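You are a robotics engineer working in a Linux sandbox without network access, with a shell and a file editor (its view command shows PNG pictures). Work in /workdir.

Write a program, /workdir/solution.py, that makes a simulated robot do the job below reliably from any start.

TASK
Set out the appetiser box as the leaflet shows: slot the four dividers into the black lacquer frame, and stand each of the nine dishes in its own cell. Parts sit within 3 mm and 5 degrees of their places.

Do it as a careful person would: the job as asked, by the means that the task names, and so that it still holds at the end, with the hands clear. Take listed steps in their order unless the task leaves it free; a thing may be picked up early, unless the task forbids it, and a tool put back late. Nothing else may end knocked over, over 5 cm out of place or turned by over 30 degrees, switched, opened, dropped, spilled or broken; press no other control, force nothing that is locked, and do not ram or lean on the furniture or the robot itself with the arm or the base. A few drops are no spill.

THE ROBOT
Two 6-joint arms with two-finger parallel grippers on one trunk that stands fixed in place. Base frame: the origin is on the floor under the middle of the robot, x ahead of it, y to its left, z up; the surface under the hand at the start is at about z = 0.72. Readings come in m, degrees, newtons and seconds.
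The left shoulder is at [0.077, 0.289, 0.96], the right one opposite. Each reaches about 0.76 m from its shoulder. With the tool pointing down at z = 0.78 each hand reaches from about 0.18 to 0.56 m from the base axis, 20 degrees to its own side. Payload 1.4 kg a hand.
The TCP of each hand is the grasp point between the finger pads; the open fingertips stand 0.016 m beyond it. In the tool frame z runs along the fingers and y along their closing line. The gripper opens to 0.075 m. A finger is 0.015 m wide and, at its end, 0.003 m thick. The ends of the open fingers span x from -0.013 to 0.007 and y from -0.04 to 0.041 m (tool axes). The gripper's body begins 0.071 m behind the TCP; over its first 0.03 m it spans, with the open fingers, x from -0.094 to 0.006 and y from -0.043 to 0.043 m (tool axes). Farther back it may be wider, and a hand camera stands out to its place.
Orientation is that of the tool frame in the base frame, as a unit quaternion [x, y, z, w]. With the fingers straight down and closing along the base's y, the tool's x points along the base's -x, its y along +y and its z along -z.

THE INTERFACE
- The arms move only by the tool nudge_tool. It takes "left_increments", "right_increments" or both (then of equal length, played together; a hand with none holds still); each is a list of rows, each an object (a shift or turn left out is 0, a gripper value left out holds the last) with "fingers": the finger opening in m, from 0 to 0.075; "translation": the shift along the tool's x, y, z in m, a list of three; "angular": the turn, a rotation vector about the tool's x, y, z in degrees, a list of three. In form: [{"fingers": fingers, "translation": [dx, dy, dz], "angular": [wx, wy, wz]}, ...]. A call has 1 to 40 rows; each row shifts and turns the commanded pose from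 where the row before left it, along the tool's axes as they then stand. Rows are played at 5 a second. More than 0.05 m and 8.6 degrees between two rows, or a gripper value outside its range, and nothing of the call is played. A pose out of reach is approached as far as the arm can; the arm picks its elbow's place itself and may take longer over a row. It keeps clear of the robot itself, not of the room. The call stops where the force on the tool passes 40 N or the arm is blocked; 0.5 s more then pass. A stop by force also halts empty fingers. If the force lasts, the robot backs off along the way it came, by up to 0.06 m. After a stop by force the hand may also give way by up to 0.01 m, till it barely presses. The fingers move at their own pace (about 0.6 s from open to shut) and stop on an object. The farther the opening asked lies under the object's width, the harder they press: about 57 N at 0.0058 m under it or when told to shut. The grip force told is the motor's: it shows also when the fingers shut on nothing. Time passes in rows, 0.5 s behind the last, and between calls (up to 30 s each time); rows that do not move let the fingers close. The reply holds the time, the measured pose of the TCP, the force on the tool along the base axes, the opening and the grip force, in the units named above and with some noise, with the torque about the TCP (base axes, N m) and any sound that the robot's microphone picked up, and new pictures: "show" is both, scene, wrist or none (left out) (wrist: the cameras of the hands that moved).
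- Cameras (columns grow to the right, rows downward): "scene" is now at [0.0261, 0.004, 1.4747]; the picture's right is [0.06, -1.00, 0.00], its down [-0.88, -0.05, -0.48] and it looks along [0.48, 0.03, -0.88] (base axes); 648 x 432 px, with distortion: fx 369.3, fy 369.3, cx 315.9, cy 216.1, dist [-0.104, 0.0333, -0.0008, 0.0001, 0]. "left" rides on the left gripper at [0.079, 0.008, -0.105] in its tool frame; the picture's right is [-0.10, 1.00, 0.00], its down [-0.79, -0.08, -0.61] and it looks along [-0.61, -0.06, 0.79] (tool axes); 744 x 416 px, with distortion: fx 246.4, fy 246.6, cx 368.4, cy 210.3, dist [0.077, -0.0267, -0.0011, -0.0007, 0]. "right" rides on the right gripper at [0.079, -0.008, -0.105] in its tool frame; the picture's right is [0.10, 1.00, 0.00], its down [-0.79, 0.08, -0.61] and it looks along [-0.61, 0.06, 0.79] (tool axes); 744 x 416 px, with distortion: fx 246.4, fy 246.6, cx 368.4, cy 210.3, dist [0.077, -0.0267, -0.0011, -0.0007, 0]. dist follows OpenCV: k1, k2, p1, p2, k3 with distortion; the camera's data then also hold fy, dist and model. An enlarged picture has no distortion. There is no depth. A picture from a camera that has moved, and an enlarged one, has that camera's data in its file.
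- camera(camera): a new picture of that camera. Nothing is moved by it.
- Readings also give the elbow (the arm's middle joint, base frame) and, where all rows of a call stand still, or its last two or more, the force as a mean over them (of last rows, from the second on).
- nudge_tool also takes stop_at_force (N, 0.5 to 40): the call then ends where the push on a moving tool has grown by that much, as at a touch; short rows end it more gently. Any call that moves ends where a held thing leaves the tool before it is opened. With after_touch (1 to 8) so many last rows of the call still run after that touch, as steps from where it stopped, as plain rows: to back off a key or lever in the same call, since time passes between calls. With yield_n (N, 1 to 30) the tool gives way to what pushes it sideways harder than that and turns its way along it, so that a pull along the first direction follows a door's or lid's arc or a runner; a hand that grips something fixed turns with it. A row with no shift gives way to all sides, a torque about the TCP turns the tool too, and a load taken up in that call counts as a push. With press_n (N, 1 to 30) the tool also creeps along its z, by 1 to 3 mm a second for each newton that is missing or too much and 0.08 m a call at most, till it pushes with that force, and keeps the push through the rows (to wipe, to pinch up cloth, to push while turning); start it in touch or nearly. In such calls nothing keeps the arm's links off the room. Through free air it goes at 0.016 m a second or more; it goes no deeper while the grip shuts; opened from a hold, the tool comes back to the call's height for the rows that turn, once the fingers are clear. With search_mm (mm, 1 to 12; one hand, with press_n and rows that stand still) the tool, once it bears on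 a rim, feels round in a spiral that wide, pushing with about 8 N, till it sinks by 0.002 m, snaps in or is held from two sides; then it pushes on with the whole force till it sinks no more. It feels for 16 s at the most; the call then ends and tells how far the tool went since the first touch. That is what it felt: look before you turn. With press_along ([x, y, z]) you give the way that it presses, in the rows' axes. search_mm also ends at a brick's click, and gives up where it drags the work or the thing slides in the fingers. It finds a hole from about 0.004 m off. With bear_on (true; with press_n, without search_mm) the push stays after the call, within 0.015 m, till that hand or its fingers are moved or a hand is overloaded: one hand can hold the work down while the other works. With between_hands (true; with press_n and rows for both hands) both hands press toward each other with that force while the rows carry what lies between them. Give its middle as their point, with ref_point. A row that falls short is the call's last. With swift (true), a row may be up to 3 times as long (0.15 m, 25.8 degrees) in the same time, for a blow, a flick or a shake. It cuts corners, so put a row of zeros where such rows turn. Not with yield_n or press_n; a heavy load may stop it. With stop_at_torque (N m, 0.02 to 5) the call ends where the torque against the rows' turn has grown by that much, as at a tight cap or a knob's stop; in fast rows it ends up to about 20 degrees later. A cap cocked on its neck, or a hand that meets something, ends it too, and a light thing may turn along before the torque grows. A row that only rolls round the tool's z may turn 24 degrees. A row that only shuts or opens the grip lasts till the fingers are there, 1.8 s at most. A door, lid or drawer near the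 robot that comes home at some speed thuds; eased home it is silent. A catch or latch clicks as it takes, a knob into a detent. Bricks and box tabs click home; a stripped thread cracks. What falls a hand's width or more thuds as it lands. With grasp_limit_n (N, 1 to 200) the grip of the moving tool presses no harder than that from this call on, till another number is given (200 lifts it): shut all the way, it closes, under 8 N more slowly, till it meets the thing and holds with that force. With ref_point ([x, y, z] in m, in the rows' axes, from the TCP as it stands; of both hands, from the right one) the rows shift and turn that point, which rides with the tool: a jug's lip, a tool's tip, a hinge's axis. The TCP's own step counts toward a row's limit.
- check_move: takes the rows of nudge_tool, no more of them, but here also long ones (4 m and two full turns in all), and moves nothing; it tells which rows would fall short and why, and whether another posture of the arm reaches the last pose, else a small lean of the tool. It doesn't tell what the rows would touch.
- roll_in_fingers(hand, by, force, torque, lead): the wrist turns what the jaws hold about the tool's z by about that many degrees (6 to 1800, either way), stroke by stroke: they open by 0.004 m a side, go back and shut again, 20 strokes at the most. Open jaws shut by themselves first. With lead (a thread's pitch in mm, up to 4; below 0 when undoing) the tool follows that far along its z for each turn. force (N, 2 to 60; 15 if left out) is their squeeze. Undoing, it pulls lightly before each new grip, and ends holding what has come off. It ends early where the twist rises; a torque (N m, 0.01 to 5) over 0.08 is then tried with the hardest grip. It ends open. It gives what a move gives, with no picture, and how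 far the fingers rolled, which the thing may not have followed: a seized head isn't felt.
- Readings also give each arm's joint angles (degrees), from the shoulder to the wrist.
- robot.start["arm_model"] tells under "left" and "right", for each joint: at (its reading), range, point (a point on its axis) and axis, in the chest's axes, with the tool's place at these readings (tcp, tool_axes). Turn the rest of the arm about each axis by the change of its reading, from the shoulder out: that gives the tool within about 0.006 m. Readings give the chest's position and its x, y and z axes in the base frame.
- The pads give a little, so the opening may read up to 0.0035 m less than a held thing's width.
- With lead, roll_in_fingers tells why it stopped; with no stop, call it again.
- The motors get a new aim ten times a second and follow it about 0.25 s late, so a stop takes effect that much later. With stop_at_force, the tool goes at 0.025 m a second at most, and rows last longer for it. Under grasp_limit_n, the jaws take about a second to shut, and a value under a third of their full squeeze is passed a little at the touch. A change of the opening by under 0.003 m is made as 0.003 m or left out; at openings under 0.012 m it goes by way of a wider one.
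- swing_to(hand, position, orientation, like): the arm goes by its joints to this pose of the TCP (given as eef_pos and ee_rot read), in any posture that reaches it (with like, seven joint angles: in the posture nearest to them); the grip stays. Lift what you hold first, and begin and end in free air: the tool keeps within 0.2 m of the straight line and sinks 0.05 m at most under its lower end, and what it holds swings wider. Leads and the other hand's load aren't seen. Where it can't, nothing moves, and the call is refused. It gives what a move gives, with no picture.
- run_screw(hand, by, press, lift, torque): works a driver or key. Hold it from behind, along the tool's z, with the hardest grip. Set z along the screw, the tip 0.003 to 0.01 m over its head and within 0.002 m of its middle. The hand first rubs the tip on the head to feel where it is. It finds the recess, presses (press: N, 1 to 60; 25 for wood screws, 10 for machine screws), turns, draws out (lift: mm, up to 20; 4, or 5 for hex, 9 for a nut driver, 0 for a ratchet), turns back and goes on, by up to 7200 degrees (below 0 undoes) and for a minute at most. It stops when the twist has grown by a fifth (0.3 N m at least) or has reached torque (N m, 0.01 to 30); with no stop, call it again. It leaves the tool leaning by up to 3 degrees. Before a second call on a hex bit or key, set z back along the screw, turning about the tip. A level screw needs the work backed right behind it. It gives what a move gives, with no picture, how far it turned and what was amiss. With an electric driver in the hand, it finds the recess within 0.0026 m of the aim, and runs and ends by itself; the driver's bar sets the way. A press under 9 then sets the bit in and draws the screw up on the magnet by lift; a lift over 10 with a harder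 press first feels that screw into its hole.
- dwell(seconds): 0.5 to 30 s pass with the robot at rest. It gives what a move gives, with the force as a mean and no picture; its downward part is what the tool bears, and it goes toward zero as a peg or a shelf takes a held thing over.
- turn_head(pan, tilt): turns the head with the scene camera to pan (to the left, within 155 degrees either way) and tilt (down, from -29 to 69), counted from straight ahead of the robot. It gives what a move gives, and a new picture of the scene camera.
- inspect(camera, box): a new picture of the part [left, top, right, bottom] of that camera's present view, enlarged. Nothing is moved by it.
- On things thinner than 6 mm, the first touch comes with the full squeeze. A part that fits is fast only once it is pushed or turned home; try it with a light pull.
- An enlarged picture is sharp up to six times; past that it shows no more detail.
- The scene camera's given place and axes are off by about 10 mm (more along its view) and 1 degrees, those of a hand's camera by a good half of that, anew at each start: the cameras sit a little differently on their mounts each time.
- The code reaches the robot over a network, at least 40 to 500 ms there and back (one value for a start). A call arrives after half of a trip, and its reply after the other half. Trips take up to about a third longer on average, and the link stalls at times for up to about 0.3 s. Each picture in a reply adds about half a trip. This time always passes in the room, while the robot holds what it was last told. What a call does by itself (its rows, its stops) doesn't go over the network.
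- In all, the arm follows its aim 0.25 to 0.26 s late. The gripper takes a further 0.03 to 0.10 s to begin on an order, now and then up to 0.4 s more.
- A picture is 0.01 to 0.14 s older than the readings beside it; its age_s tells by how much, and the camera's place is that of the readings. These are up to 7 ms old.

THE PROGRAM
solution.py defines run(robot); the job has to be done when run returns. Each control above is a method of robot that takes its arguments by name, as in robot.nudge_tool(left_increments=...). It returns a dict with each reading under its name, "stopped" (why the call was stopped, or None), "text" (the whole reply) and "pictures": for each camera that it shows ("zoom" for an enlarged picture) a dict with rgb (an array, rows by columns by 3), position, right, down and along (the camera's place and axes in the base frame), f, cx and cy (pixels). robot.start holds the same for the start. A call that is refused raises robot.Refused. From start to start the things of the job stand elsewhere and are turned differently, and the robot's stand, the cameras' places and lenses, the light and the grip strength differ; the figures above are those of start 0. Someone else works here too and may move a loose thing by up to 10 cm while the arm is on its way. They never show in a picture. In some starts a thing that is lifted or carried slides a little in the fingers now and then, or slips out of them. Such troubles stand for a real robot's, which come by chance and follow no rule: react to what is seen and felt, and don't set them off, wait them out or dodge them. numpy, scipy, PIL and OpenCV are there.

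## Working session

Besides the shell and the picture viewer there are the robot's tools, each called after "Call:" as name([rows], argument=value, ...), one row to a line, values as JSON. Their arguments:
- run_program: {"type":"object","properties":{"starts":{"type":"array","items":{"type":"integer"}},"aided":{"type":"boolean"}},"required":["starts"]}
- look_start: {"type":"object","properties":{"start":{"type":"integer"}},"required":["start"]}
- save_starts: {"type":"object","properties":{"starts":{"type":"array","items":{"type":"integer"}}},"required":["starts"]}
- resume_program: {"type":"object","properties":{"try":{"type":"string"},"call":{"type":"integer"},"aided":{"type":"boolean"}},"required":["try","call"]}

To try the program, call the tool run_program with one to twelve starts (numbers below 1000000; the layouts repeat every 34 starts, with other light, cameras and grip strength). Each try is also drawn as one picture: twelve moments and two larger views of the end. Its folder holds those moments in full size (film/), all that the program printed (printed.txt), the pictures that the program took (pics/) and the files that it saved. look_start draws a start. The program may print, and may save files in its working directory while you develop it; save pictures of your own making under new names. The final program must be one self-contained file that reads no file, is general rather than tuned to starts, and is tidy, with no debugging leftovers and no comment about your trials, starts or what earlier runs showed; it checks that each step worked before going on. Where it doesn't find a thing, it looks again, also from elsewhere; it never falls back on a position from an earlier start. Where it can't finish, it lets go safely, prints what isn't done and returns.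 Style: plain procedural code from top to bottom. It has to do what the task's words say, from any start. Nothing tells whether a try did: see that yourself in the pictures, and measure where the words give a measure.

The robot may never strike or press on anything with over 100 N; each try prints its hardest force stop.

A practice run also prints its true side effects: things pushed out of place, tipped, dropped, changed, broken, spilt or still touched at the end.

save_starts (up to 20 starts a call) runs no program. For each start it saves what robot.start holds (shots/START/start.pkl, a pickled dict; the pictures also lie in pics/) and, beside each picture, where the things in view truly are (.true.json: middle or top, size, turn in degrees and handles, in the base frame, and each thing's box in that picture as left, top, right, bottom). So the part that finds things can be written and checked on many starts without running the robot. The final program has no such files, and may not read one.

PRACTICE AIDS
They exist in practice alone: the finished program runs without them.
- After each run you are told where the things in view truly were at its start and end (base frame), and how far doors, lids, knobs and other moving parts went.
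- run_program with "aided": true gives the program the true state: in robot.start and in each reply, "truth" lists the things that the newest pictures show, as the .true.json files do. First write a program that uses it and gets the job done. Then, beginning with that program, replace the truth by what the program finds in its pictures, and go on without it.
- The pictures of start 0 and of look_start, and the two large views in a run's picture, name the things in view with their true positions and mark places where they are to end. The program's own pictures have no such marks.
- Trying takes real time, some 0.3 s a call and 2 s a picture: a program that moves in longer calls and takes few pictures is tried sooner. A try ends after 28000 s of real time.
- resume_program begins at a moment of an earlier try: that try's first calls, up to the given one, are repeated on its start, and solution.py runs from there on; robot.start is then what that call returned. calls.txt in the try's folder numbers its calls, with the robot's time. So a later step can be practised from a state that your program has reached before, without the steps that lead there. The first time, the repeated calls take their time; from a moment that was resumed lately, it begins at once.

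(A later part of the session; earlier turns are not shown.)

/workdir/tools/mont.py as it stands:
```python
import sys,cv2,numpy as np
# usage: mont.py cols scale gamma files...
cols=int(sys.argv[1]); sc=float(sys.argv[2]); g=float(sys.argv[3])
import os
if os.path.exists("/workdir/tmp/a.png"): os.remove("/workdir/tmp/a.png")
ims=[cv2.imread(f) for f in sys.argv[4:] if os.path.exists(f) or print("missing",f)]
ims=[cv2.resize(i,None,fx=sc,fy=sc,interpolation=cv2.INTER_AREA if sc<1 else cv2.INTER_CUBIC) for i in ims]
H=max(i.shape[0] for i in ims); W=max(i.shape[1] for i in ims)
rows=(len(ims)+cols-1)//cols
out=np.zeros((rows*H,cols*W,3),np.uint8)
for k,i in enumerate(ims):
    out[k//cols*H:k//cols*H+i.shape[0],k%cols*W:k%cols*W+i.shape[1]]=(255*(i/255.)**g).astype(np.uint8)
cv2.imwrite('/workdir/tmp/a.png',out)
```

```bash
cd /workdir && grep -B6 "TROUBLE the divider is not" runs/023_start36/printed.txt | cut -c1-120; grep -B5 -A4 "gone from" runs/023_start53/printed.txt | cut -c1-150; n=$(grep -B1 "gone from" runs/023_start53/printed.txt | head -1 | grep -o '[0-9]*' | head -1); python3 tools/mont.py 2 1 1 runs/023_start42/d084*0.jpg runs/023_start42/d085*1.jpg runs/023_start36/d188*.jpg runs/023_start36/d189*.jpg runs/023_start53/d$((n-1))*.jpg runs/023_start53/d$n*.jpg
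```

```text
   home True [1.2 2. ] [-1.6, 1.2, 1.1]
   [44] frame_s found=832 share=0.74 surprise=0.6/0.6
== bar ('pale', 0, -0.03667) [ 0.4446 -0.0287  0.0715]
   [45] frame_r found=403 share=0.75 surprise=2.3/1.3
   [46] racked_bar_l found=223 share=0.81 surprise=1.1/1.1
   [47] racked_bar_l found=190 share=0.88 surprise=1.0/1.0
TROUBLE the divider is not in the fingers
--
   home True [-0.3  0.1] [-0.1, -0.3, 0.2]
   [66] frame_s found=1000 share=0.79 surprise=0.3/0.2
== bar ('pale', 0, 0.03667) [ 0.4446 -0.0282  0.0712]
   [67] frame_r found=518 share=0.85 surprise=0.5/0.4
   [68] racked_bar_l found=233 share=0.85 surprise=0.8/0.8
   [69] racked_bar_l found=165 share=0.77 surprise=0.6/0.6
TROUBLE the divider is not in the fingers
   TRUE [0. 0. 0.] 0.75 0
== roe 9 [ 0.4353 -0.0175  0.0156]
   [190] standing_dish_r found=110 share=0.92 surprise=1.7/1.7
   set roe right namespace(spot=array([ 0.4365, -0.0908]), tilt=20, take_yaw=12.348008812981153, put_yaw=29.058830748677156)
   [191] standing_dish_r found=14 share=0.12 surprise=3.5/3.5
TROUBLE the roe dish has gone from under the hand
   [192] frame_s found=866 share=0.73 surprise=0.3/0.3
== roe 9 [ 0.4353 -0.0175  0.0155]
   [193] standing_dish_r found=113 share=0.94 surprise=0.3/0.3
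   set roe right namespace(spot=array([ 0.4365, -0.0908]), tilt=20, take_yaw=6.745666181865223, put_yaw=29.056874336198998)
--
   [243] frame_s found=823 share=0.73 surprise=0.4/0.4
   [244] standing_dish_s found=109 share=0.91 surprise=1.2/1.2
   HEAD [ 0.36 -1.3   0.  ]
   TRUE [ 0.34 -1.66  0.  ] 0.75 0
                                                                                                                                                      
4 [np.float64(2.0), np.float64(1.1), np.float64(1.5), np.float64(1.4), np.float64(0.3), 'the roe dish has gone from under the hand', np.float64(1.9), 
```

View /workdir/tmp/a.png

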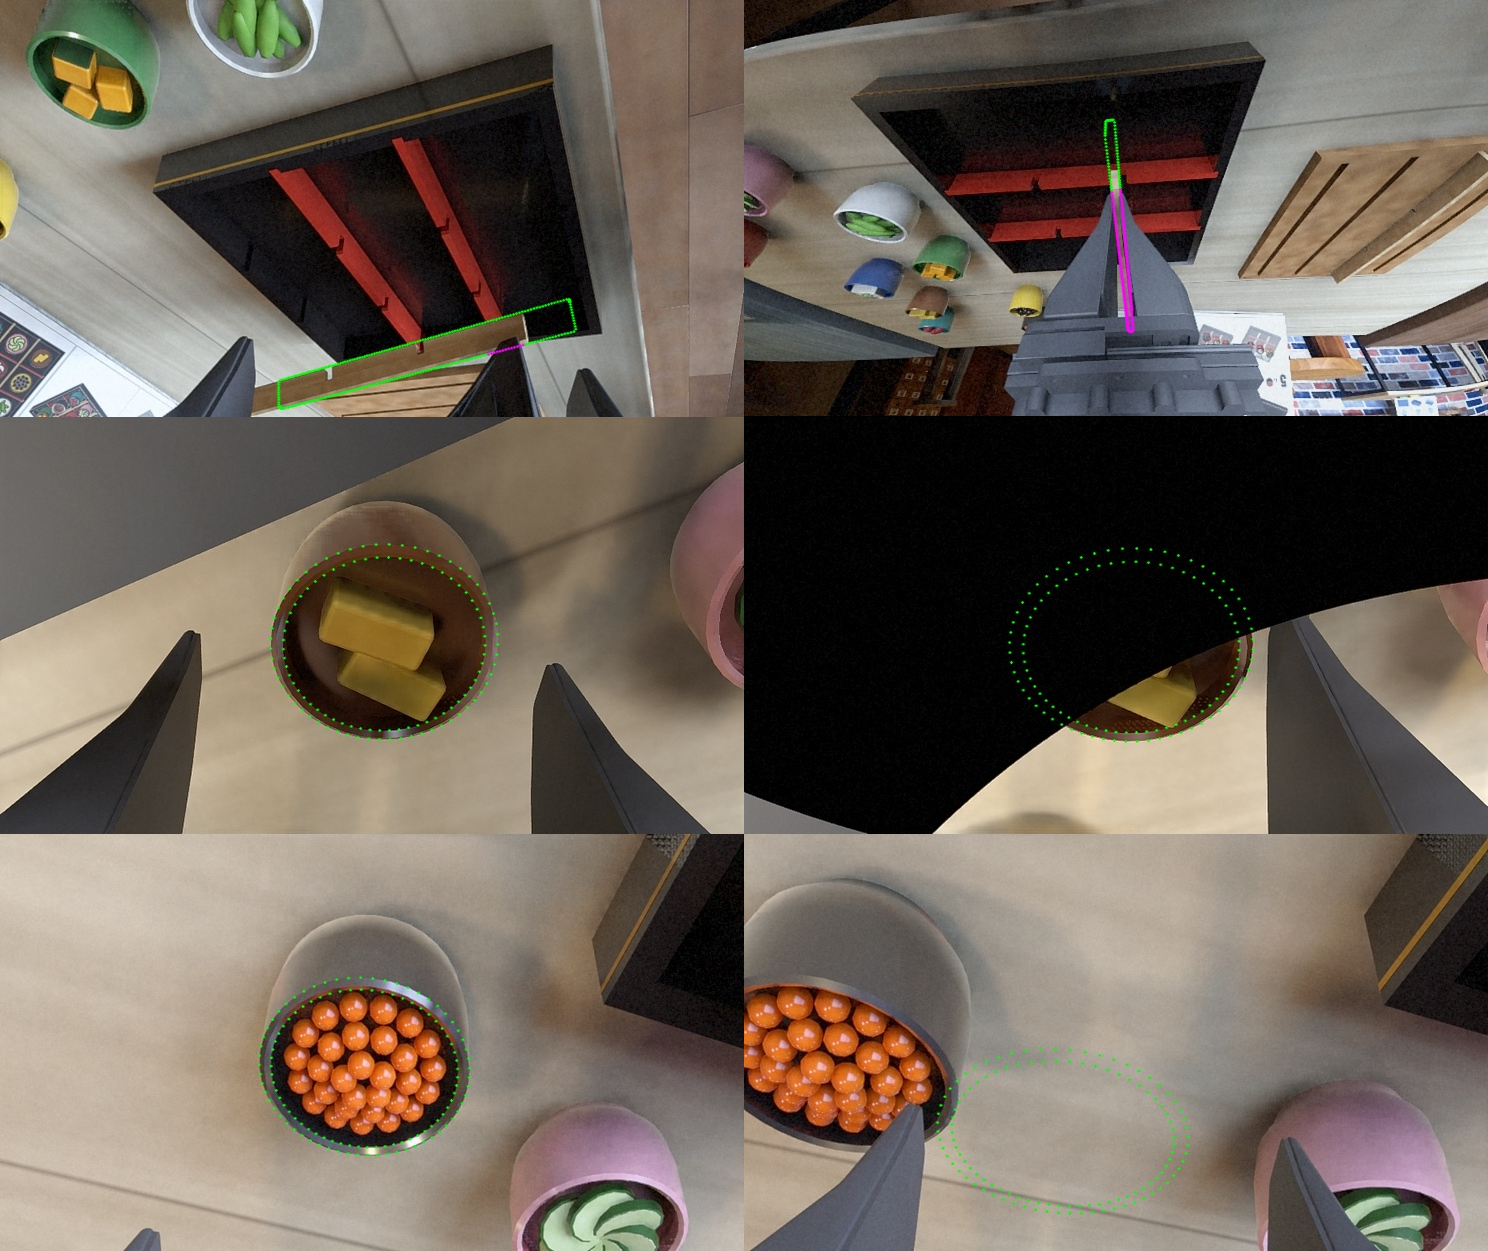

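```bash
cd /workdir && awk '{printf "%s:%s:%s ", $1,$2,substr($4,1,3)}' runs/023_start36/calls.txt | fold -w 2000 | head -2 | cut -c900-2000; python3 tools/mont.py 2 1 1 runs/023_start36/d047*0.jpg runs/023_start36/d048*0.jpg runs/023_start36/d050*0.jpg runs/023_start36/d051*0.jpg
```

```text
4:nud 76:147.7:ins 77:149.3:nud 78:151.6:nud 79:153.4:nud 80:153.7:cam 81:154.2:ins 82:156.5:nud 83:156.8:cam 84:157.3:ins 85:159.1:nud 86:161.6:nud 87:165.8:nud 88:166.2:ins 89:166.7:cam 90:167.6:ins 91:170.6:nud 92:179.1:nud 93:179.4:ins 94:179.9:cam 95:180.7:ins 96:183.2:nud 97:191.7:nud 98:192.1:ins 99:192.6:cam 100:193.4:ins 101:202.7:nud 102:204.0:nud 103:204.3:ins 104:206.3:nud 105:210.8:nud 106:211.9:nud 107:216.5:nud 108:216.8:cam 109:218.3:ins 110:221.7:nud 111:226.3:nud 112:226.7:ins 113:228.3:nud 114:231.2:nud 115:233.0:nud 116:233.3:cam 117:233.8:ins 118:235.8:nud 119:236.2:cam 120:236.7:ins 121:238.5:nud 122:240.6:nud 123:241.8:nud 124:244.7:nud 125:245.7:nud 126:250.2:nud 127:250.5:cam 128:252.0:ins 129:255.4:nud 130:260.0:nud 131:260.4:ins 132:262.0:nud 133:264.8:nud 134:266.6:nud 135:266.9:cam 136:267.4:ins 137:269.5:nud 138:269.8:cam 139:270.3:ins 140:271.9:nud 141:274.3:nud 142:277.2:nud 143:277.6:ins 144:278.1:cam 145:279.0:ins 146:282.2:nud 147:290.7:nud 148:291.0:ins 149:291.5:cam 150:292.4:ins 151:294.9:nud 152:303.3:nud 153:303.6:ins 154:304.1:cam 155:305.0:ins
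0:444.4:nud 221:447.5:nud 222:447.8:cam 223:448.5:ins 224:450.5:nud 225:450.9:ins 226:453.5:nud 227:453.8:ins 228:456.4:nud 229:457.9:nud 230:462.1:nud 231:463.6:nud 232:463.9:cam 233:464.6:ins 234:466.7:nud 235:467.0:cam 236:467.7:ins 237:469.2:nud 238:469.5:cam 239:470.3:ins 240:471.7:nud 241:472.1:cam 242:472.8:ins 243:474.8:nud 244:476.9:nud 245:478.8:nud 246:479.1:cam 247:479.9:ins 248:481.4:nud 249:485.2:nud 250:485.6:cam 251:487.1:ins 252:490.0:ins 253:490.6:cam 254:491.8:nud 255:494.4:nud 256:494.8:cam 257:495.4:ins 258:497.7:nud 259:498.0:ins 260:500.2:nud 261:500.5:ins 262:502.7:nud 263:504.1:nud 264:508.2:nud 265:509.6:nud 266:510.0:cam 267:510.8:ins 268:512.8:nud 269:513.2:cam 270:513.9:ins 271:515.4:nud 272:515.7:cam 273:516.5:ins 274:517.9:nud 275:518.2:cam 276:519.0:ins 277:521.0:nud 278:522.9:nud 279:524.8:nud 280:525.1:cam 281:525.9:ins 282:527.4:nud 283:531.1:nud 284:531.4:cam 285:533.1:ins 286:535.9:ins 287:536.6:cam 288:537.8:nud 289:540.7:nud 290:541.0:cam 291:541.6:ins 292:543.9:nud 293:544.3:ins 294:546.5:nud 295:546.8:ins 296:548.9:nud 297:550.4:nud 298:553.3:n
```

View /workdir/tmp/a.png

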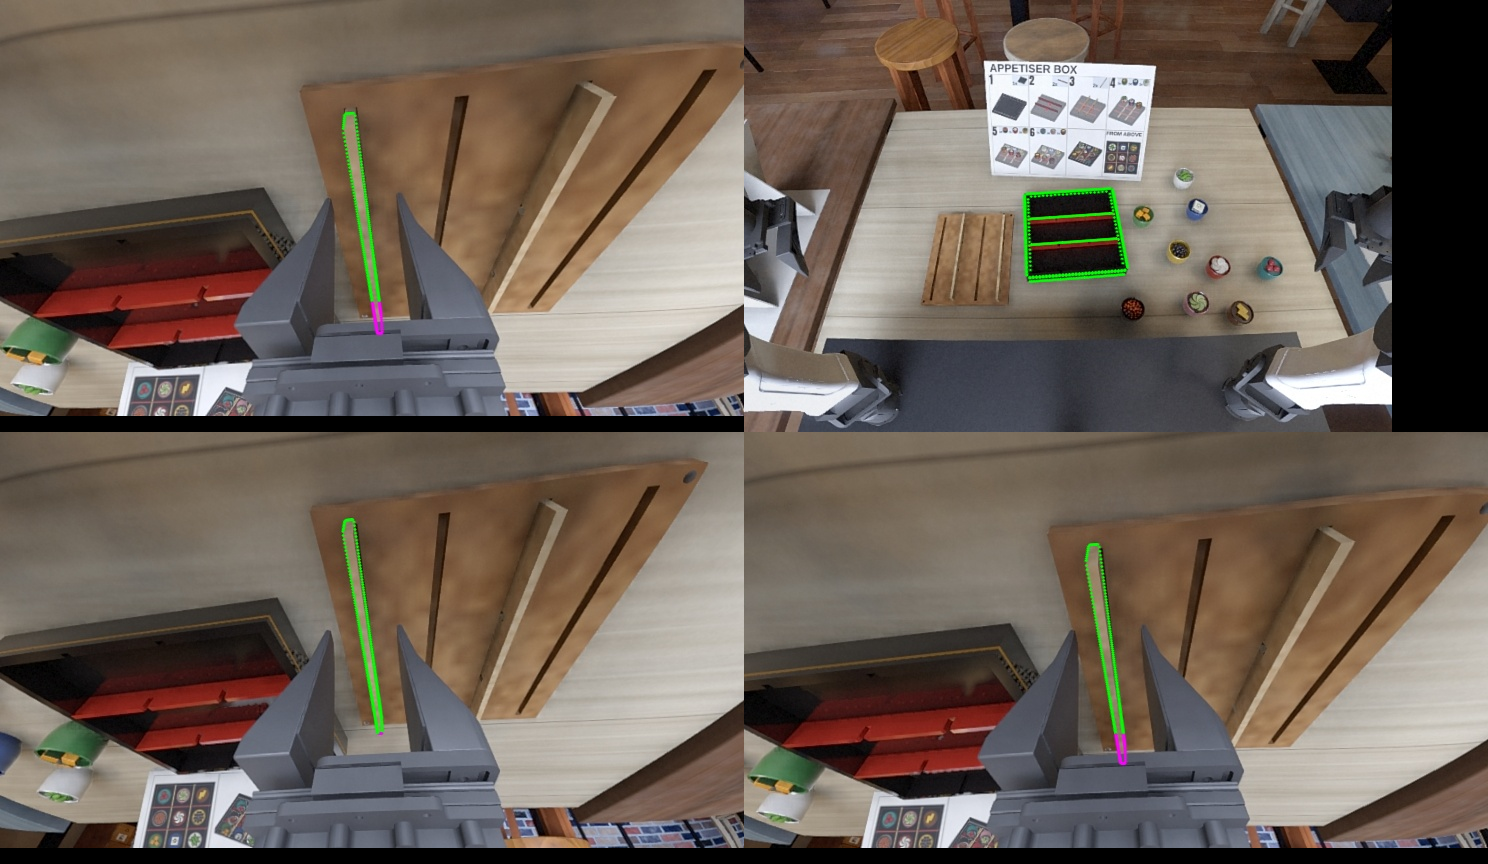

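```bash
cd /workdir && wc -l dev/*.py && cat dev/p1_base.py dev/p2_move.py
```

```text
   52 dev/dbg.py
   22 dev/e1.py
   20 dev/e10.py
   27 dev/e11.py
   13 dev/e2.py
   27 dev/e3.py
   17 dev/e4.py
   17 dev/e5.py
   16 dev/e6.py
   13 dev/e7.py
   22 dev/e8.py
   31 dev/e9.py
   39 dev/exp_common.py
   26 dev/kin.py
  204 dev/p1_base.py
   66 dev/p2_move.py
  154 dev/p3_see.py
  156 dev/p4_things.py
  164 dev/p5_bars.py
  135 dev/p6_survey.py
  128 dev/p7_plan.py
  218 dev/p8_dishes.py
   67 dev/p9_main.py
   66 dev/vis0.py
 1700 total
"""Sets out the appetiser box: four dividers into the frame, nine dishes into their cells.

Poses are 4x4 matrices in the base frame, lengths are metres, angles are degrees.
The arms' readings are several degrees off, so every picture of the frame also
refines a small error model of the arms and cameras, and all fine moves are
steered by what the hand's own camera sees.
"""
from itertools import product
from types import SimpleNamespace

import cv2
import numpy as np
from numpy.linalg import inv, norm
from scipy.optimize import linear_sum_assignment
from scipy.spatial.transform import Rotation

# ---------------------------------------------------------------- the parts

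TABLE = 0.72
FRAME_HALF, FRAME_INNER, FRAME_TOP, FRAME_FLOOR = 0.117, 0.108, 0.030, 0.008
FRAME_FOOT, GOLD_LINE, GROOVE = 0.0017, (0.0233, 0.0259), 0.03667
BAR_HALF, BAR_THICK, BAR_HEIGHT = 0.1115, 0.005, 0.022
DISH_RADIUS, DISH_INNER, DISH_RIM, DISH_TOP = 0.026, 0.0231, 0.039, 0.046

# ---------------------------------------------------------------- geometry

UP = np.array([0.0, 0.0, 1.0])
FINGERS_DOWN = np.diag([-1.0, 1.0, -1.0])
SIDE = {"left": 1, "right": -1}
OTHER = {"left": "right", "right": "left"}


def pose(position=(0, 0, 0), rotation=None):
    T = np.eye(4)
    T[:3, 3] = position
    if rotation is not None:
        T[:3, :3] = rotation
    return T


def turned(yaw=0.0, tilt=0.0, roll=0.0):
    return Rotation.from_euler("ZYX", [yaw, -tilt, roll], degrees=True).as_matrix()


def tool_pose(position, yaw=0.0, tilt=0.0, roll=0.0):
    """Fingers down, camera facing along yaw; a positive tilt swings the fingers that way."""
    return pose(position, turned(yaw, tilt, roll) @ FINGERS_DOWN)


def tool_angles(T):
    return Rotation.from_matrix(T[:3, :3] @ FINGERS_DOWN).as_euler("ZYX", degrees=True) * [1, -1, 1]


def heading(vector):
    return float(np.degrees(np.arctan2(vector[1], vector[0])))


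def wrapped(angle, period=360.0):
    return (angle + period / 2) % period - period / 2


def shifted(T, shift):
    return pose(shift) @ T


def twist(v):
    return pose(v[:3], cv2.Rodrigues(np.array(v[3:], float))[0])


def untwist(T):
    return np.r_[T[:3, 3], Rotation.from_matrix(T[:3, :3]).as_rotvec()]


def apply(T, points):
    return np.asarray(points) @ T[:3, :3].T + T[:3, 3]


def spread(shift, angle):
    """Covariance of a pose from its standard deviations along and about its own axes."""
    return np.diag(np.r_[np.broadcast_to(shift, 3), np.radians(np.broadcast_to(angle, 3))] ** 2)


# ---------------------------------------------------------------- the arms

UPPER_ARM, FOREARM, ELBOW_BEND = 0.264, 0.2523, 13.75


def arm_posture(hand, T):
    """Joint angles, spare reach, and a point and axis of each joint, for a tool pose."""
    side = SIDE[hand]
    base = np.array([0.06, 0.3 * side, 0.96])
    wrist = apply(T, [-0.043, 0.0, -0.167])
    swing = heading(wrist - base)
    out, across = turned(swing)[:, 0], turned(swing)[:, 1]
    pitch = np.arctan2(T[:3, 2] @ out, T[2, 2]) % (2 * np.pi)
    shoulder = base + 0.02 * out
    knuckle = wrist - 0.0737 * (np.sin(pitch) * out + np.cos(pitch) * UP)
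    span = norm(knuckle - shoulder)
    bend = np.arccos(np.clip((span**2 - UPPER_ARM**2 - FOREARM**2) / (2 * UPPER_ARM * FOREARM), -1, 1))
    lift = np.arctan2((knuckle - shoulder) @ out, knuckle[2] - shoulder[2])
    lift -= np.arctan2(FOREARM * np.sin(bend), UPPER_ARM + FOREARM * np.cos(bend))
    elbow = shoulder + UPPER_ARM * (np.sin(lift) * out + np.cos(lift) * UP)
    lean_axis = np.cos(pitch) * out - np.sin(pitch) * UP
    angles = np.degrees([lift, bend, pitch - lift - bend, np.arcsin(np.clip(T[:3, 2] @ across, -1, 1)),
                         np.arctan2(lean_axis @ T[:3, 1], lean_axis @ T[:3, 0])])
    angles += [0, ELBOW_BEND, -ELBOW_BEND, 0, 0]
    joints = [(base, UP), (shoulder, across), (elbow, across), (knuckle, across),
              (wrist, lean_axis), (wrist, T[:3, 2])]
    return angles, UPPER_ARM + FOREARM - span, joints


def leeway(hand, T):
    """Millimetres of spare reach or degrees of spare joint travel, whichever is less."""
    (lift, bend, nod, lean, roll), spare, _ = arm_posture(hand, T)
    return min(1000 * spare, 118 - lift, lift + 60, 165 - bend, 88 - abs(nod), 80 - abs(lean), 118 - abs(roll))


# ---------------------------------------------------------------- the error model

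OFFSETS = {"left": slice(0, 6), "right": slice(6, 12)}
PLAY = {"left": slice(12, 18), "right": slice(18, 24)}
MOUNT = {"left": slice(24, 30), "right": slice(30, 36), "scene": slice(36, 42)}
FRAME, TARGET, HELD = slice(42, 45), slice(45, 48), slice(48, 54)
PLAY_SIZE = np.radians([0.35, 0.3, 0.35, 0.5, 0.4, 0.4])


def first_belief():
    """The state and its covariance: joint offsets, joint play, camera mounts, then the x, y and turn
    of the frame and of the thing to be picked next, and the shift of a held thing in the fingers."""
    offsets = np.radians([1.0, 2.0, 2.0, 3.0, 3.0, 3.5])
    mount = np.r_[0.0035, 0.0035, 0.0075, np.radians([0.5] * 3)]
    head = np.r_[0.010, 0.010, 0.015, np.radians([1.0] * 3)]
    sizes = np.r_[offsets, offsets, PLAY_SIZE, PLAY_SIZE, mount, mount, head, np.full(12, 0.01)]
    return np.zeros(len(sizes)), np.diag(sizes**2)


def true_tool(state, hand, reading):
    T = np.eye(4)
    for (point, axis), error in zip(arm_posture(hand, reading)[2], state[OFFSETS[hand]] + state[PLAY[hand]]):
        turn = cv2.Rodrigues(axis * error)[0]
        T = T @ pose(point - turn @ point, turn)
    return T @ reading


def reading_for(bot, hand, goal):
    """The pose to command so that the tool truly comes to the goal."""
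    reading = goal
    for _ in range(4):
        reading = reading @ inv(true_tool(bot.state, hand, reading)) @ goal
    return reading


def true_camera(bot, state, view):
    T = view.pose
    if view.camera in SIDE:
        mount = bot.mount[view.camera]
        T = true_tool(state, view.camera, T @ inv(mount)) @ mount
    return T @ twist(state[MOUNT[view.camera]])


def camera_on_tool(bot, state, hand):
    return bot.mount[hand] @ twist(state[MOUNT[hand]])


def on_table(place, height=0.0):
    x, y, turn = place
    return pose([x, y, TABLE + height], turned(np.degrees(turn)))


def in_hand(bot, state):
    return twist(state[HELD]) @ bot.grasp


def slopes(predict, state):
    """A predicted pose, and how it changes with each entry of the state."""
    T = predict(state)
    back = inv(T)
    return T, np.array([untwist(back @ predict(state + 1e-6 * e)) / 1e-6 for e in np.eye(len(state))]).T


def loosen(bot, part, sizes, keep=0.0):
    """Forgets what is known of a part of the state, but for the share that is kept."""
    bot.cov[part, :] *= keep
    bot.cov[:, part] *= keep
    bot.cov[part, part] += (1 - keep**2) * np.diag(np.square(sizes))


def assume(bot, part, values, sizes):
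    bot.state[part] = values
    loosen(bot, part, sizes)


def learn(bot, predict, fit):
    """Iterated Kalman update of the state from a pose fitted in a picture."""
    noise = inv(fit.weight + inv(spread(1.0, 90))) + spread(0.00015, 0.04)
    state = bot.state
    for _ in range(3):
        T, H = slopes(predict, state)
        gain = bot.cov @ H.T @ inv(H @ bot.cov @ H.T + noise)
        state = bot.state + gain @ (untwist(inv(T) @ fit.pose) + H @ (state - bot.state))
    keep = np.eye(len(state)) - gain @ H
    bot.state, bot.cov = state, keep @ bot.cov @ keep.T + gain @ noise @ gain.T


# ---------------------------------------------------------------- moving

class Trouble(Exception):
    """A step did not work out."""


def read_pose(reply, hand):
    return pose(reply[hand + "_eef_pos"], Rotation.from_quat(reply[hand + "_ee_rot"]).as_matrix())


def tool_now(bot, hand):
    return true_tool(bot.state, hand, read_pose(bot.reply, hand))


def opening(bot, hand):
    return bot.reply[hand + "_width"]


def line_between(start, end, step, turn=7.0):
    """Poses along a straight line, with yaw, tilt and roll changing evenly."""
    a, b = tool_angles(start), tool_angles(end)
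    count = int(max(1, np.ceil(norm(end[:3, 3] - start[:3, 3]) / step), np.ceil(np.abs(b - a).sum() / turn)))
    return [tool_pose(start[:3, 3] + (end[:3, 3] - start[:3, 3]) * i / count, *(a + (b - a) * i / count))
            for i in range(1, count + 1)]


def play(bot, hand, commands, fingers=None, **options):
    """Sends commanded poses as rows, rounded as the robot takes them; tells whether all of them ran."""
    for first in range(0, len(commands), 40):
        rows, last = [], bot.command[hand]
        for command in commands[first:first + 40]:
            step = untwist(inv(last) @ command)
            shift, turn = step[:3].round(4), np.degrees(step[3:]).round(1)
            rows.append({"translation": shift.tolist(), "angular": turn.tolist()})
            last = last @ twist(np.r_[shift, np.radians(turn)])
        if fingers is not None:
            rows[0]["fingers"] = float(fingers)
        bot.reply = bot.robot.nudge_tool(**{hand + "_increments": rows}, **options)
        bot.command[hand] = last
        lag = untwist(inv(last) @ read_pose(bot.reply, hand))
        if bot.reply["stopped"] or "out of reach" in bot.reply["text"] or norm(lag[:3]) > 0.025:
            bot.command[hand] = read_pose(bot.reply, hand)
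            return False
    return True


def move(bot, hand, *goals, step=0.03, fingers=None, **options):
    """Takes the tool along straight lines through true poses."""
    commands = [bot.command[hand]]
    for goal in goals:
        commands += line_between(commands[-1], reading_for(bot, hand, goal), step)
    return play(bot, hand, commands[1:], fingers, **options)


def grip(bot, hand, width, **options):
    play(bot, hand, [bot.command[hand]], width, **options)
    return opening(bot, hand)


def carry(bot, hand, *goals, **options):
    """Takes the held thing through true poses."""
    return move(bot, hand, *[goal @ inv(in_hand(bot, bot.state)) for goal in goals], **options)


def held_now(bot, hand):
    return tool_now(bot, hand) @ in_hand(bot, bot.state)
```

```bash
cd /workdir && cat dev/p3_see.py dev/p4_things.py
```

```text
# ---------------------------------------------------------------- pictures

EDGE_BIAS = 0.5  # pixels by which blur may move all edges of a picture outward or inward


def make_view(picture, camera):
    axes = Rotation.from_matrix(np.array([picture["right"], picture["down"], picture["along"]]).T)
    return SimpleNamespace(
        camera=camera, pose=pose(picture["position"], axes.as_matrix()), rgb=picture["rgb"],
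        tone=cv2.GaussianBlur(np.sqrt(picture["rgb"].astype(np.float32) + 4), (0, 0), 0.7),
        focal=np.array([picture["f"], picture.get("fy", picture["f"])]),
        centre=np.array([picture["cx"], picture["cy"]]), dist=picture.get("dist"),
        size=np.array(picture["rgb"].shape[1::-1]), hidden=np.zeros(picture["rgb"].shape[:2], np.uint8))


def project(view, points):
    """Pixels of points that are given in the camera's axes."""
    xy = points[..., :2] / np.maximum(points[..., 2:], 1e-3)
    if view.dist is not None:
        k1, k2, p1, p2 = view.dist[:4]
        x, y = np.clip(xy[..., 0], -2, 2), np.clip(xy[..., 1], -2, 2)
        r2 = np.minimum(x * x + y * y, 3.2)
        xy = xy * (1 + k1 * r2 + k2 * r2 * r2)[..., None] + np.stack(
            [2 * p1 * x * y + p2 * (r2 + 2 * x * x), p1 * (r2 + 2 * y * y) + 2 * p2 * x * y], -1)
    return xy * view.focal + view.centre


def sample(image, pixels):
    pixels = pixels.astype(np.float32)
    return cv2.remap(image, pixels[..., 0], pixels[..., 1], cv2.INTER_LINEAR, borderMode=cv2.BORDER_REPLICATE)


def is_clear(view, pixels):
    inside = (pixels > 2).all(-1) & (pixels < view.size - 3).all(-1)
    column, row = np.moveaxis(np.clip(np.round(pixels), 0, view.size - 1).astype(int), -1, 0)
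    return inside & (view.hidden[row, column] == 0)


def hide(view, points, margin):
    """Marks the convex hull of points (camera's axes) as covered."""
    pixels = np.clip(project(view, points[points[:, 2] > 0.01]), -5000, 5000)
    if len(pixels) > 2:
        hull = cv2.convexHull(np.round(pixels).astype(np.int32))
        cv2.fillConvexPoly(view.hidden, hull, 1)
        cv2.polylines(view.hidden, [hull], True, 1, int(2 * margin + 1))


def edge(start, end, count, tint=(0, 0, 0)):
    """Points on a straight edge, each with the edge's direction and its tint.

    The tint is the colour mix that rises across the edge, from its left to its right as the eye
    sees it; with none, any change of colour counts.
    """
    start, end = np.array(start, float), np.array(end, float)
    points = start + ((np.arange(count) + 0.5) / count)[:, None] * (end - start)
    return np.hstack([points, np.tile(np.r_[(end - start) / norm(end - start), tint], (count, 1))])


def box_outline(low, high, eye, spacing, tint):
    """The silhouette of a box, anticlockwise as the eye sees it."""
    middle, half = np.add(low, high) / 2, np.subtract(high, low) / 2
    faces = [(normal, (eye - middle) @ normal > half @ np.abs(normal)) for normal in np.r_[np.eye(3), -np.eye(3)]]
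    edges = []
    for front in [normal for normal, seen in faces if seen]:
        for back in [normal for normal, seen in faces if not seen and normal @ front == 0]:
            centre, reach = middle + (front + back) * half, np.cross(front, back) * (half - 0.0004)
            edges.append(edge(centre - reach, centre + reach, max(8, int(2 * norm(reach) / spacing)), tint))
    return np.vstack(edges)


def edge_profiles(view, T, edges, span):
    """For each model point in view: the contrast along its normal, and how the pose shifts it there."""
    pixels = project(view, apply(T, edges[:, :3]))
    usable = (apply(T, edges[:, :3])[:, 2] > 0.02) & is_clear(view, pixels)
    (points, along, tints), pixels = np.hsplit(edges[usable], 3), pixels[usable]
    steps = np.arange(-span, span + 0.01, 0.25 if span < 8 else 0.5)
    if not len(points):
        return steps, np.zeros((0, len(steps))), np.zeros((0, 6))
    tangent = project(view, apply(T, points + 1e-5 * along)) - pixels
    normal = tangent[:, ::-1] * [-1, 1] / (norm(tangent, axis=1, keepdims=True) + 1e-12)
    slope = np.stack([((project(view, apply(T @ twist(1e-6 * e), points)) - pixels) * normal).sum(1) / 1e-6
                      for e in np.eye(6)], 1)
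    line = pixels[:, None] + steps[None, :, None] * normal[:, None]
    change = sample(view.tone, line + normal[:, None]) - sample(view.tone, line - normal[:, None])
    contrast = np.where(tints.any(1)[:, None], np.maximum((change * tints[:, None]).sum(2), 0), norm(change, axis=2) / 1.5)
    return steps, contrast * is_clear(view, line), slope


def search_edges(view, T, edges, cov, span):
    """Coarse stage: the likeliest pose near T, by drawing poses in ever narrower rounds."""
    steps, contrast, slope = edge_profiles(view, T, edges, span)
    if len(slope) < 8:
        return T
    strength = np.tanh(contrast / 3.5).astype(np.float32)
    random, prior = np.random.default_rng(0), inv(cov)
    mean, width = np.zeros(6), cov
    for blur in span * np.array([0.16, 0.11, 0.08, 0.05, 0.035, 0.025]):
        soft = cv2.GaussianBlur(strength, (0, 1), max(blur, 0.6) / (steps[1] - steps[0]))
        draws = random.multivariate_normal(mean, width, 1500, check_valid="ignore")
        index = np.round((draws @ slope.T + span) / (steps[1] - steps[0])).astype(int)
        score = (soft[np.arange(len(slope)), np.clip(index, 0, len(steps) - 1)].sum(1) / (soft.max() + 1e-6)
                 - 0.5 * ((draws @ prior) * draws).sum(1))
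        best = draws[np.argsort(-score)[:50]]
        mean, width = best.mean(0), 1.3 * np.cov(best.T) + 1e-5 * cov
    return T @ twist(mean)


def refine_edges(views, T, guess, cov, outline):
    """Fine stage: robust least squares from T on the nearest edges."""
    prior = np.eye(6 + len(views)) / EDGE_BIAS**2
    prior[:6, :6] = inv(cov)
    for span in (6, 3, 2):
        offsets, trust, rows = [], [], []
        for view, own in zip(views, np.eye(len(views))):
            steps, contrast, slope = edge_profiles(view, T, outline(inv(T)[:3, 3]), span)
            peak = np.clip((contrast * np.exp(-0.5 * (steps / span) ** 2)).argmax(1), 1, len(steps) - 2)
            before, top, after = (contrast[np.arange(len(peak)), peak + i] for i in (-1, 0, 1))
            vertex = np.clip(0.5 * (before - after) / np.minimum(before - 2 * top + after, -1e-6), -2, 2)
            offsets.append(steps[peak] + 0.25 * vertex)
            trust.append(np.tanh(top / 1.5) ** 2 * (top > 0.35))
            rows.append(np.hstack([slope, np.tile(own, (len(slope), 1))]))
        offsets, trust, slope = np.concatenate(offsets), np.concatenate(trust), np.vstack(rows)
        drift, change = np.r_[untwist(inv(guess) @ T), np.zeros(len(views))], np.zeros(len(prior))
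        for round_ in range(8):
            miss = offsets - slope @ change
            weights = trust / (1 + (miss / max(0.5, span / 2 / (round_ + 1))) ** 2) ** 2 / 0.6**2
            weight = slope.T @ (slope * weights[:, None])
            change = np.linalg.solve(weight + prior, slope.T @ (weights * offsets) - prior @ drift)
        T = T @ twist(change[:6])
    weight = weight[:6, :6] - weight[:6, 6:] @ inv((weight + prior)[6:, 6:]) @ weight[6:, :6]
    found = int(((np.abs(miss) < 0.8) & (trust > 0.1)).sum())
    drift = untwist(inv(guess) @ T)
    return SimpleNamespace(pose=T, weight=weight / max(1, found / 60), found=found, share=found / max(len(miss), 1),
                           merit=found - 0.5 * drift @ prior[:6, :6] @ drift)


def fit_edges(views, guess, cov, outline, spans=(45, 18)):
    """Fits the pose of a thing in the camera's axes to pictures taken from one place.

    outline(eye) gives the thing's visible edges. The result holds the pose, the weight of the
    evidence for it, and how many of the edge points in view were found where the pose puts them.
    """
    def search(T, first):
        for span in spans[first:]:
            T = search_edges(views[0], T, outline(inv(T)[:3, 3]), cov * (span / spans[0]) ** 2, span)
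        return refine_edges(views, T, guess, cov, outline)

    fits = [search(guess, first) for first in range(len(spans) + 1)]
    if max(fits, key=lambda fit: fit.merit).share < 0.65:
        draws = np.random.default_rng(0).multivariate_normal(np.zeros(6), cov / 2, 6, check_valid="ignore")
        fits += [search(guess @ twist(draw), 0) for draw in np.r_[draws, -draws]]
    return max(fits, key=lambda fit: fit.merit)


# ---------------------------------------------------------------- the fingers and the frame in pictures

GOLD, NOT_GOLD = (1.0, 0.3, -1.3), (0.0, 0.4, 0.6)
BAR_ON_BLACK = {"red": (-1.0, 0.2, 0.0), "pale": (-0.4, -0.4, -0.2)}
DISH_HULL = np.array([[radius * np.cos(angle), radius * np.sin(angle), height] for angle in np.arange(12) * np.pi / 6
                      for radius, height in ((0.022, 0.0), (0.029, 0.02), (0.029, 0.042))])
FINGER_CORNERS = np.array([  # in the tool's axes, y counted outward from the pad
    [0.0056, 0.0, 0.0160], [0.0071, 0.0026, 0.0158], [0.0106, 0.0055, -0.0164], [0.0133, 0.0197, -0.0580],
    [0.0137, 0.0, -0.0664], [-0.0049, 0.0, 0.0174], [-0.0422, 0.0, -0.0383], [0.0137, 0.0260, -0.0664]])


def finger_corners(width, side):
    return (FINGER_CORNERS + [0, width / 2, 0]) * [1, side, 1]


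def finger_outline(width):
    edges = []
    for side in (-1, 1):
        corners = finger_corners(width, side)
        for a, b, count in ((0, 1, 3), (1, 2, 14), (2, 3, 16), (0, 4, 14), (5, 6, 24)):
            edges.append(edge(corners[a], corners[a] + 0.85 * (corners[b] - corners[a]), count))
    return np.vstack(edges)


def box_corners(low, high):
    return np.array([[x, y, z] for x in (low[0], high[0]) for y in (low[1], high[1]) for z in (low[2], high[2])])


def hide_grippers(bot, view):
    room = inv(true_camera(bot, bot.state, view))
    for hand in SIDE:
        tool = inv(camera_on_tool(bot, bot.state, hand)) if hand == view.camera else room @ tool_now(bot, hand)
        margin = (3.5 if hand == view.camera else 2.0) * view.focal[0] / 246
        for side in (-1, 1):
            corners = finger_corners(opening(bot, hand), side)
            hide(view, apply(tool, corners[[0, 1, 2, 4, 5, 6]]), margin)
            hide(view, apply(tool, corners[[2, 3, 4, 6, 7]]), margin)
        if hand == view.camera:
            hide(view, apply(tool, box_corners([-0.03, -0.075, -0.12], [0.015, 0.075, -0.062])), margin)
        else:
            hide(view, apply(tool, box_corners([-0.094, -0.045, -0.2], [0.015, 0.045, -0.066])), margin)
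            hide(view, apply(tool, box_corners([0.0, -0.02, -0.135], [0.1, 0.02, -0.095])), margin)


def look(bot, camera, box=None):
    """A new picture, enlarged if a box is given, with the grippers masked."""
    if box is None:
        view = make_view(bot.robot.camera(camera=camera)["pictures"][camera], camera)
        bot.lens[camera] = view
    else:
        view = make_view(bot.robot.inspect(camera=camera, box=[int(v) for v in box])["pictures"]["zoom"], camera)
    hide_grippers(bot, view)
    if camera in SIDE:
        travel = norm(untwist(inv(bot.last_look[camera]) @ view.pose) * [1, 1, 1, 0.2, 0.2, 0.2])
        loosen(bot, PLAY[camera], PLAY_SIZE, keep=0.2 + 0.8 * np.exp(-travel / 0.03))
        bot.last_look[camera] = view.pose
    return view


def look_at(bot, camera, points, margin=12):
    """A picture enlarged on some points of the room."""
    lens = bot.lens[camera]
    view = lens if camera == "scene" else SimpleNamespace(
        camera=camera, pose=read_pose(bot.reply, camera) @ bot.mount[camera])
    pixels = np.clip(project(lens, apply(inv(true_camera(bot, bot.state, view)), points)), 0, lens.size)
    low, high = pixels.min(0) - margin, pixels.max(0) + margin
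    size = np.clip(((high - low) / lens.size).max(), 0.2, 1.0) * lens.size
    corner = np.clip((low + high - size) / 2, 0, lens.size - size)
    return look(bot, camera, np.r_[corner, corner + size])


def calibrate_fingers(bot, view):
    """Learns from the open fingers in the picture how the camera sits on the hand."""
    hand = view.camera

    def predict(state):
        return inv(camera_on_tool(bot, state, hand))

    bare = SimpleNamespace(**{**vars(view), "hidden": np.zeros_like(view.hidden)})
    guess, H = slopes(predict, bot.state)
    fit = fit_edges([bare], guess, H @ bot.cov @ H.T + spread(0.001, 0.2),
                    lambda eye: finger_outline(opening(bot, hand)), (30, 10))
    if fit.share > 0.8:
        learn(bot, predict, fit)
    return fit.share > 0.8


def see(bot, views, place, outline, least, slack=None, spans=(45, 18)):
    """Fits a thing whose pose is place(state), and learns from it if enough of its edges are there.

    least is the count and the share of edge points that must be found. slack names a part of the
    state and how far it may have jumped since the last look.
    """
    def predict(state):
        return inv(true_camera(bot, state, views[0])) @ place(state)

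    def surprise(cov):
        miss = untwist(inv(guess) @ fit.pose)
        return np.sqrt(miss @ inv(cov + inv(fit.weight + inv(spread(1.0, 90)))) @ miss)

    guess, H = slopes(predict, bot.state)
    expected, jump = H @ bot.cov @ H.T + spread(0.0003, 0.1), np.zeros_like(bot.cov)
    fit = fit_edges(views, guess, 2 * expected, outline, spans)
    if slack is not None:
        jump[slack[0], slack[0]] = np.diag(np.square(slack[1]))
        wide = fit_edges(views, guess, 2 * expected + H @ jump @ H.T, outline, spans)
        fit = wide if wide.found > 1.15 * fit.found else fit
    debug(views, fit, outline, (surprise(expected), surprise(expected + H @ jump @ H.T)), guess, expected, H @ jump @ H.T, spans)
    if fit.found < least[0] or fit.share < least[1] or surprise(expected + H @ jump @ H.T) > 6.5:
        return False
    if surprise(expected) > 4.0:
        bot.cov += jump
    learn(bot, predict, fit)
    return True


def frame_outline(eye, seated):
    """The walls with their gold line, and the far upper edge of each divider that is in.

    Seen at a grazing angle a wall mirrors the table, and only its upper edge shows.
    """
    edges = []
    for quarter in range(4):
        turn = turned(90 * quarter)
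        facing = (eye @ turn[:, 0] - FRAME_HALF) / eye[2]
        lines = [(FRAME_HALF, FRAME_TOP, 30 if facing > 0.33 else 70, 1, NOT_GOLD)]
        if facing < 0:
            lines += [(FRAME_INNER, FRAME_TOP, 20, 1, NOT_GOLD)]
        if facing > 0.2:
            lines += [(FRAME_HALF, GOLD_LINE[1], 30, 1, GOLD), (FRAME_HALF, GOLD_LINE[0], 30, -1, GOLD)]
        if facing > 0.33:
            lines += [(FRAME_HALF, FRAME_FOOT, 60, 1, NOT_GOLD)]
        for half, height, count, way, tint in lines:
            ends = np.array([[half, end * way * (half - 0.003), height] for end in (-1, 1)])
            edges.append(edge(*(ends @ turn.T), count, tint))
    for colour, turn, offset in seated:
        far = np.sign(offset - eye @ turned(turn)[:, 1])
        ends = np.array([[end * far, offset + far * BAR_THICK / 2, FRAME_TOP] for end in (0.105, -0.105)])
        edges.append(edge(*(ends @ turned(turn).T), 70, BAR_ON_BLACK[colour]))
    return np.vstack(edges)


def frame_corners(bot):
    return apply(on_table(bot.state[FRAME]), box_corners([-0.12, -0.12, 0], [0.12, 0.12, 0.05]))


def see_frame(bot, views, carried=None):
    """Locates the frame by what the dishes, a carried one too, leave in sight of it."""
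    room = inv(true_camera(bot, bot.state, views[0]))
    dishes = [on_table(np.r_[spot, 0], foot_height(bot, spot)) for spot in bot.dishes.values()]
    views = [SimpleNamespace(**{**vars(view), "hidden": view.hidden.copy()}) for view in views]
    for view in views:
        for T in dishes + ([] if carried is None else [carried]):
            hide(view, apply(room @ T, DISH_HULL), 1)
    return see(bot, views, lambda state: on_table(state[FRAME]), lambda eye: frame_outline(eye, bot.seated),
               (60, 0.5), (FRAME, (0.004, 0.004, 0.03)))
```

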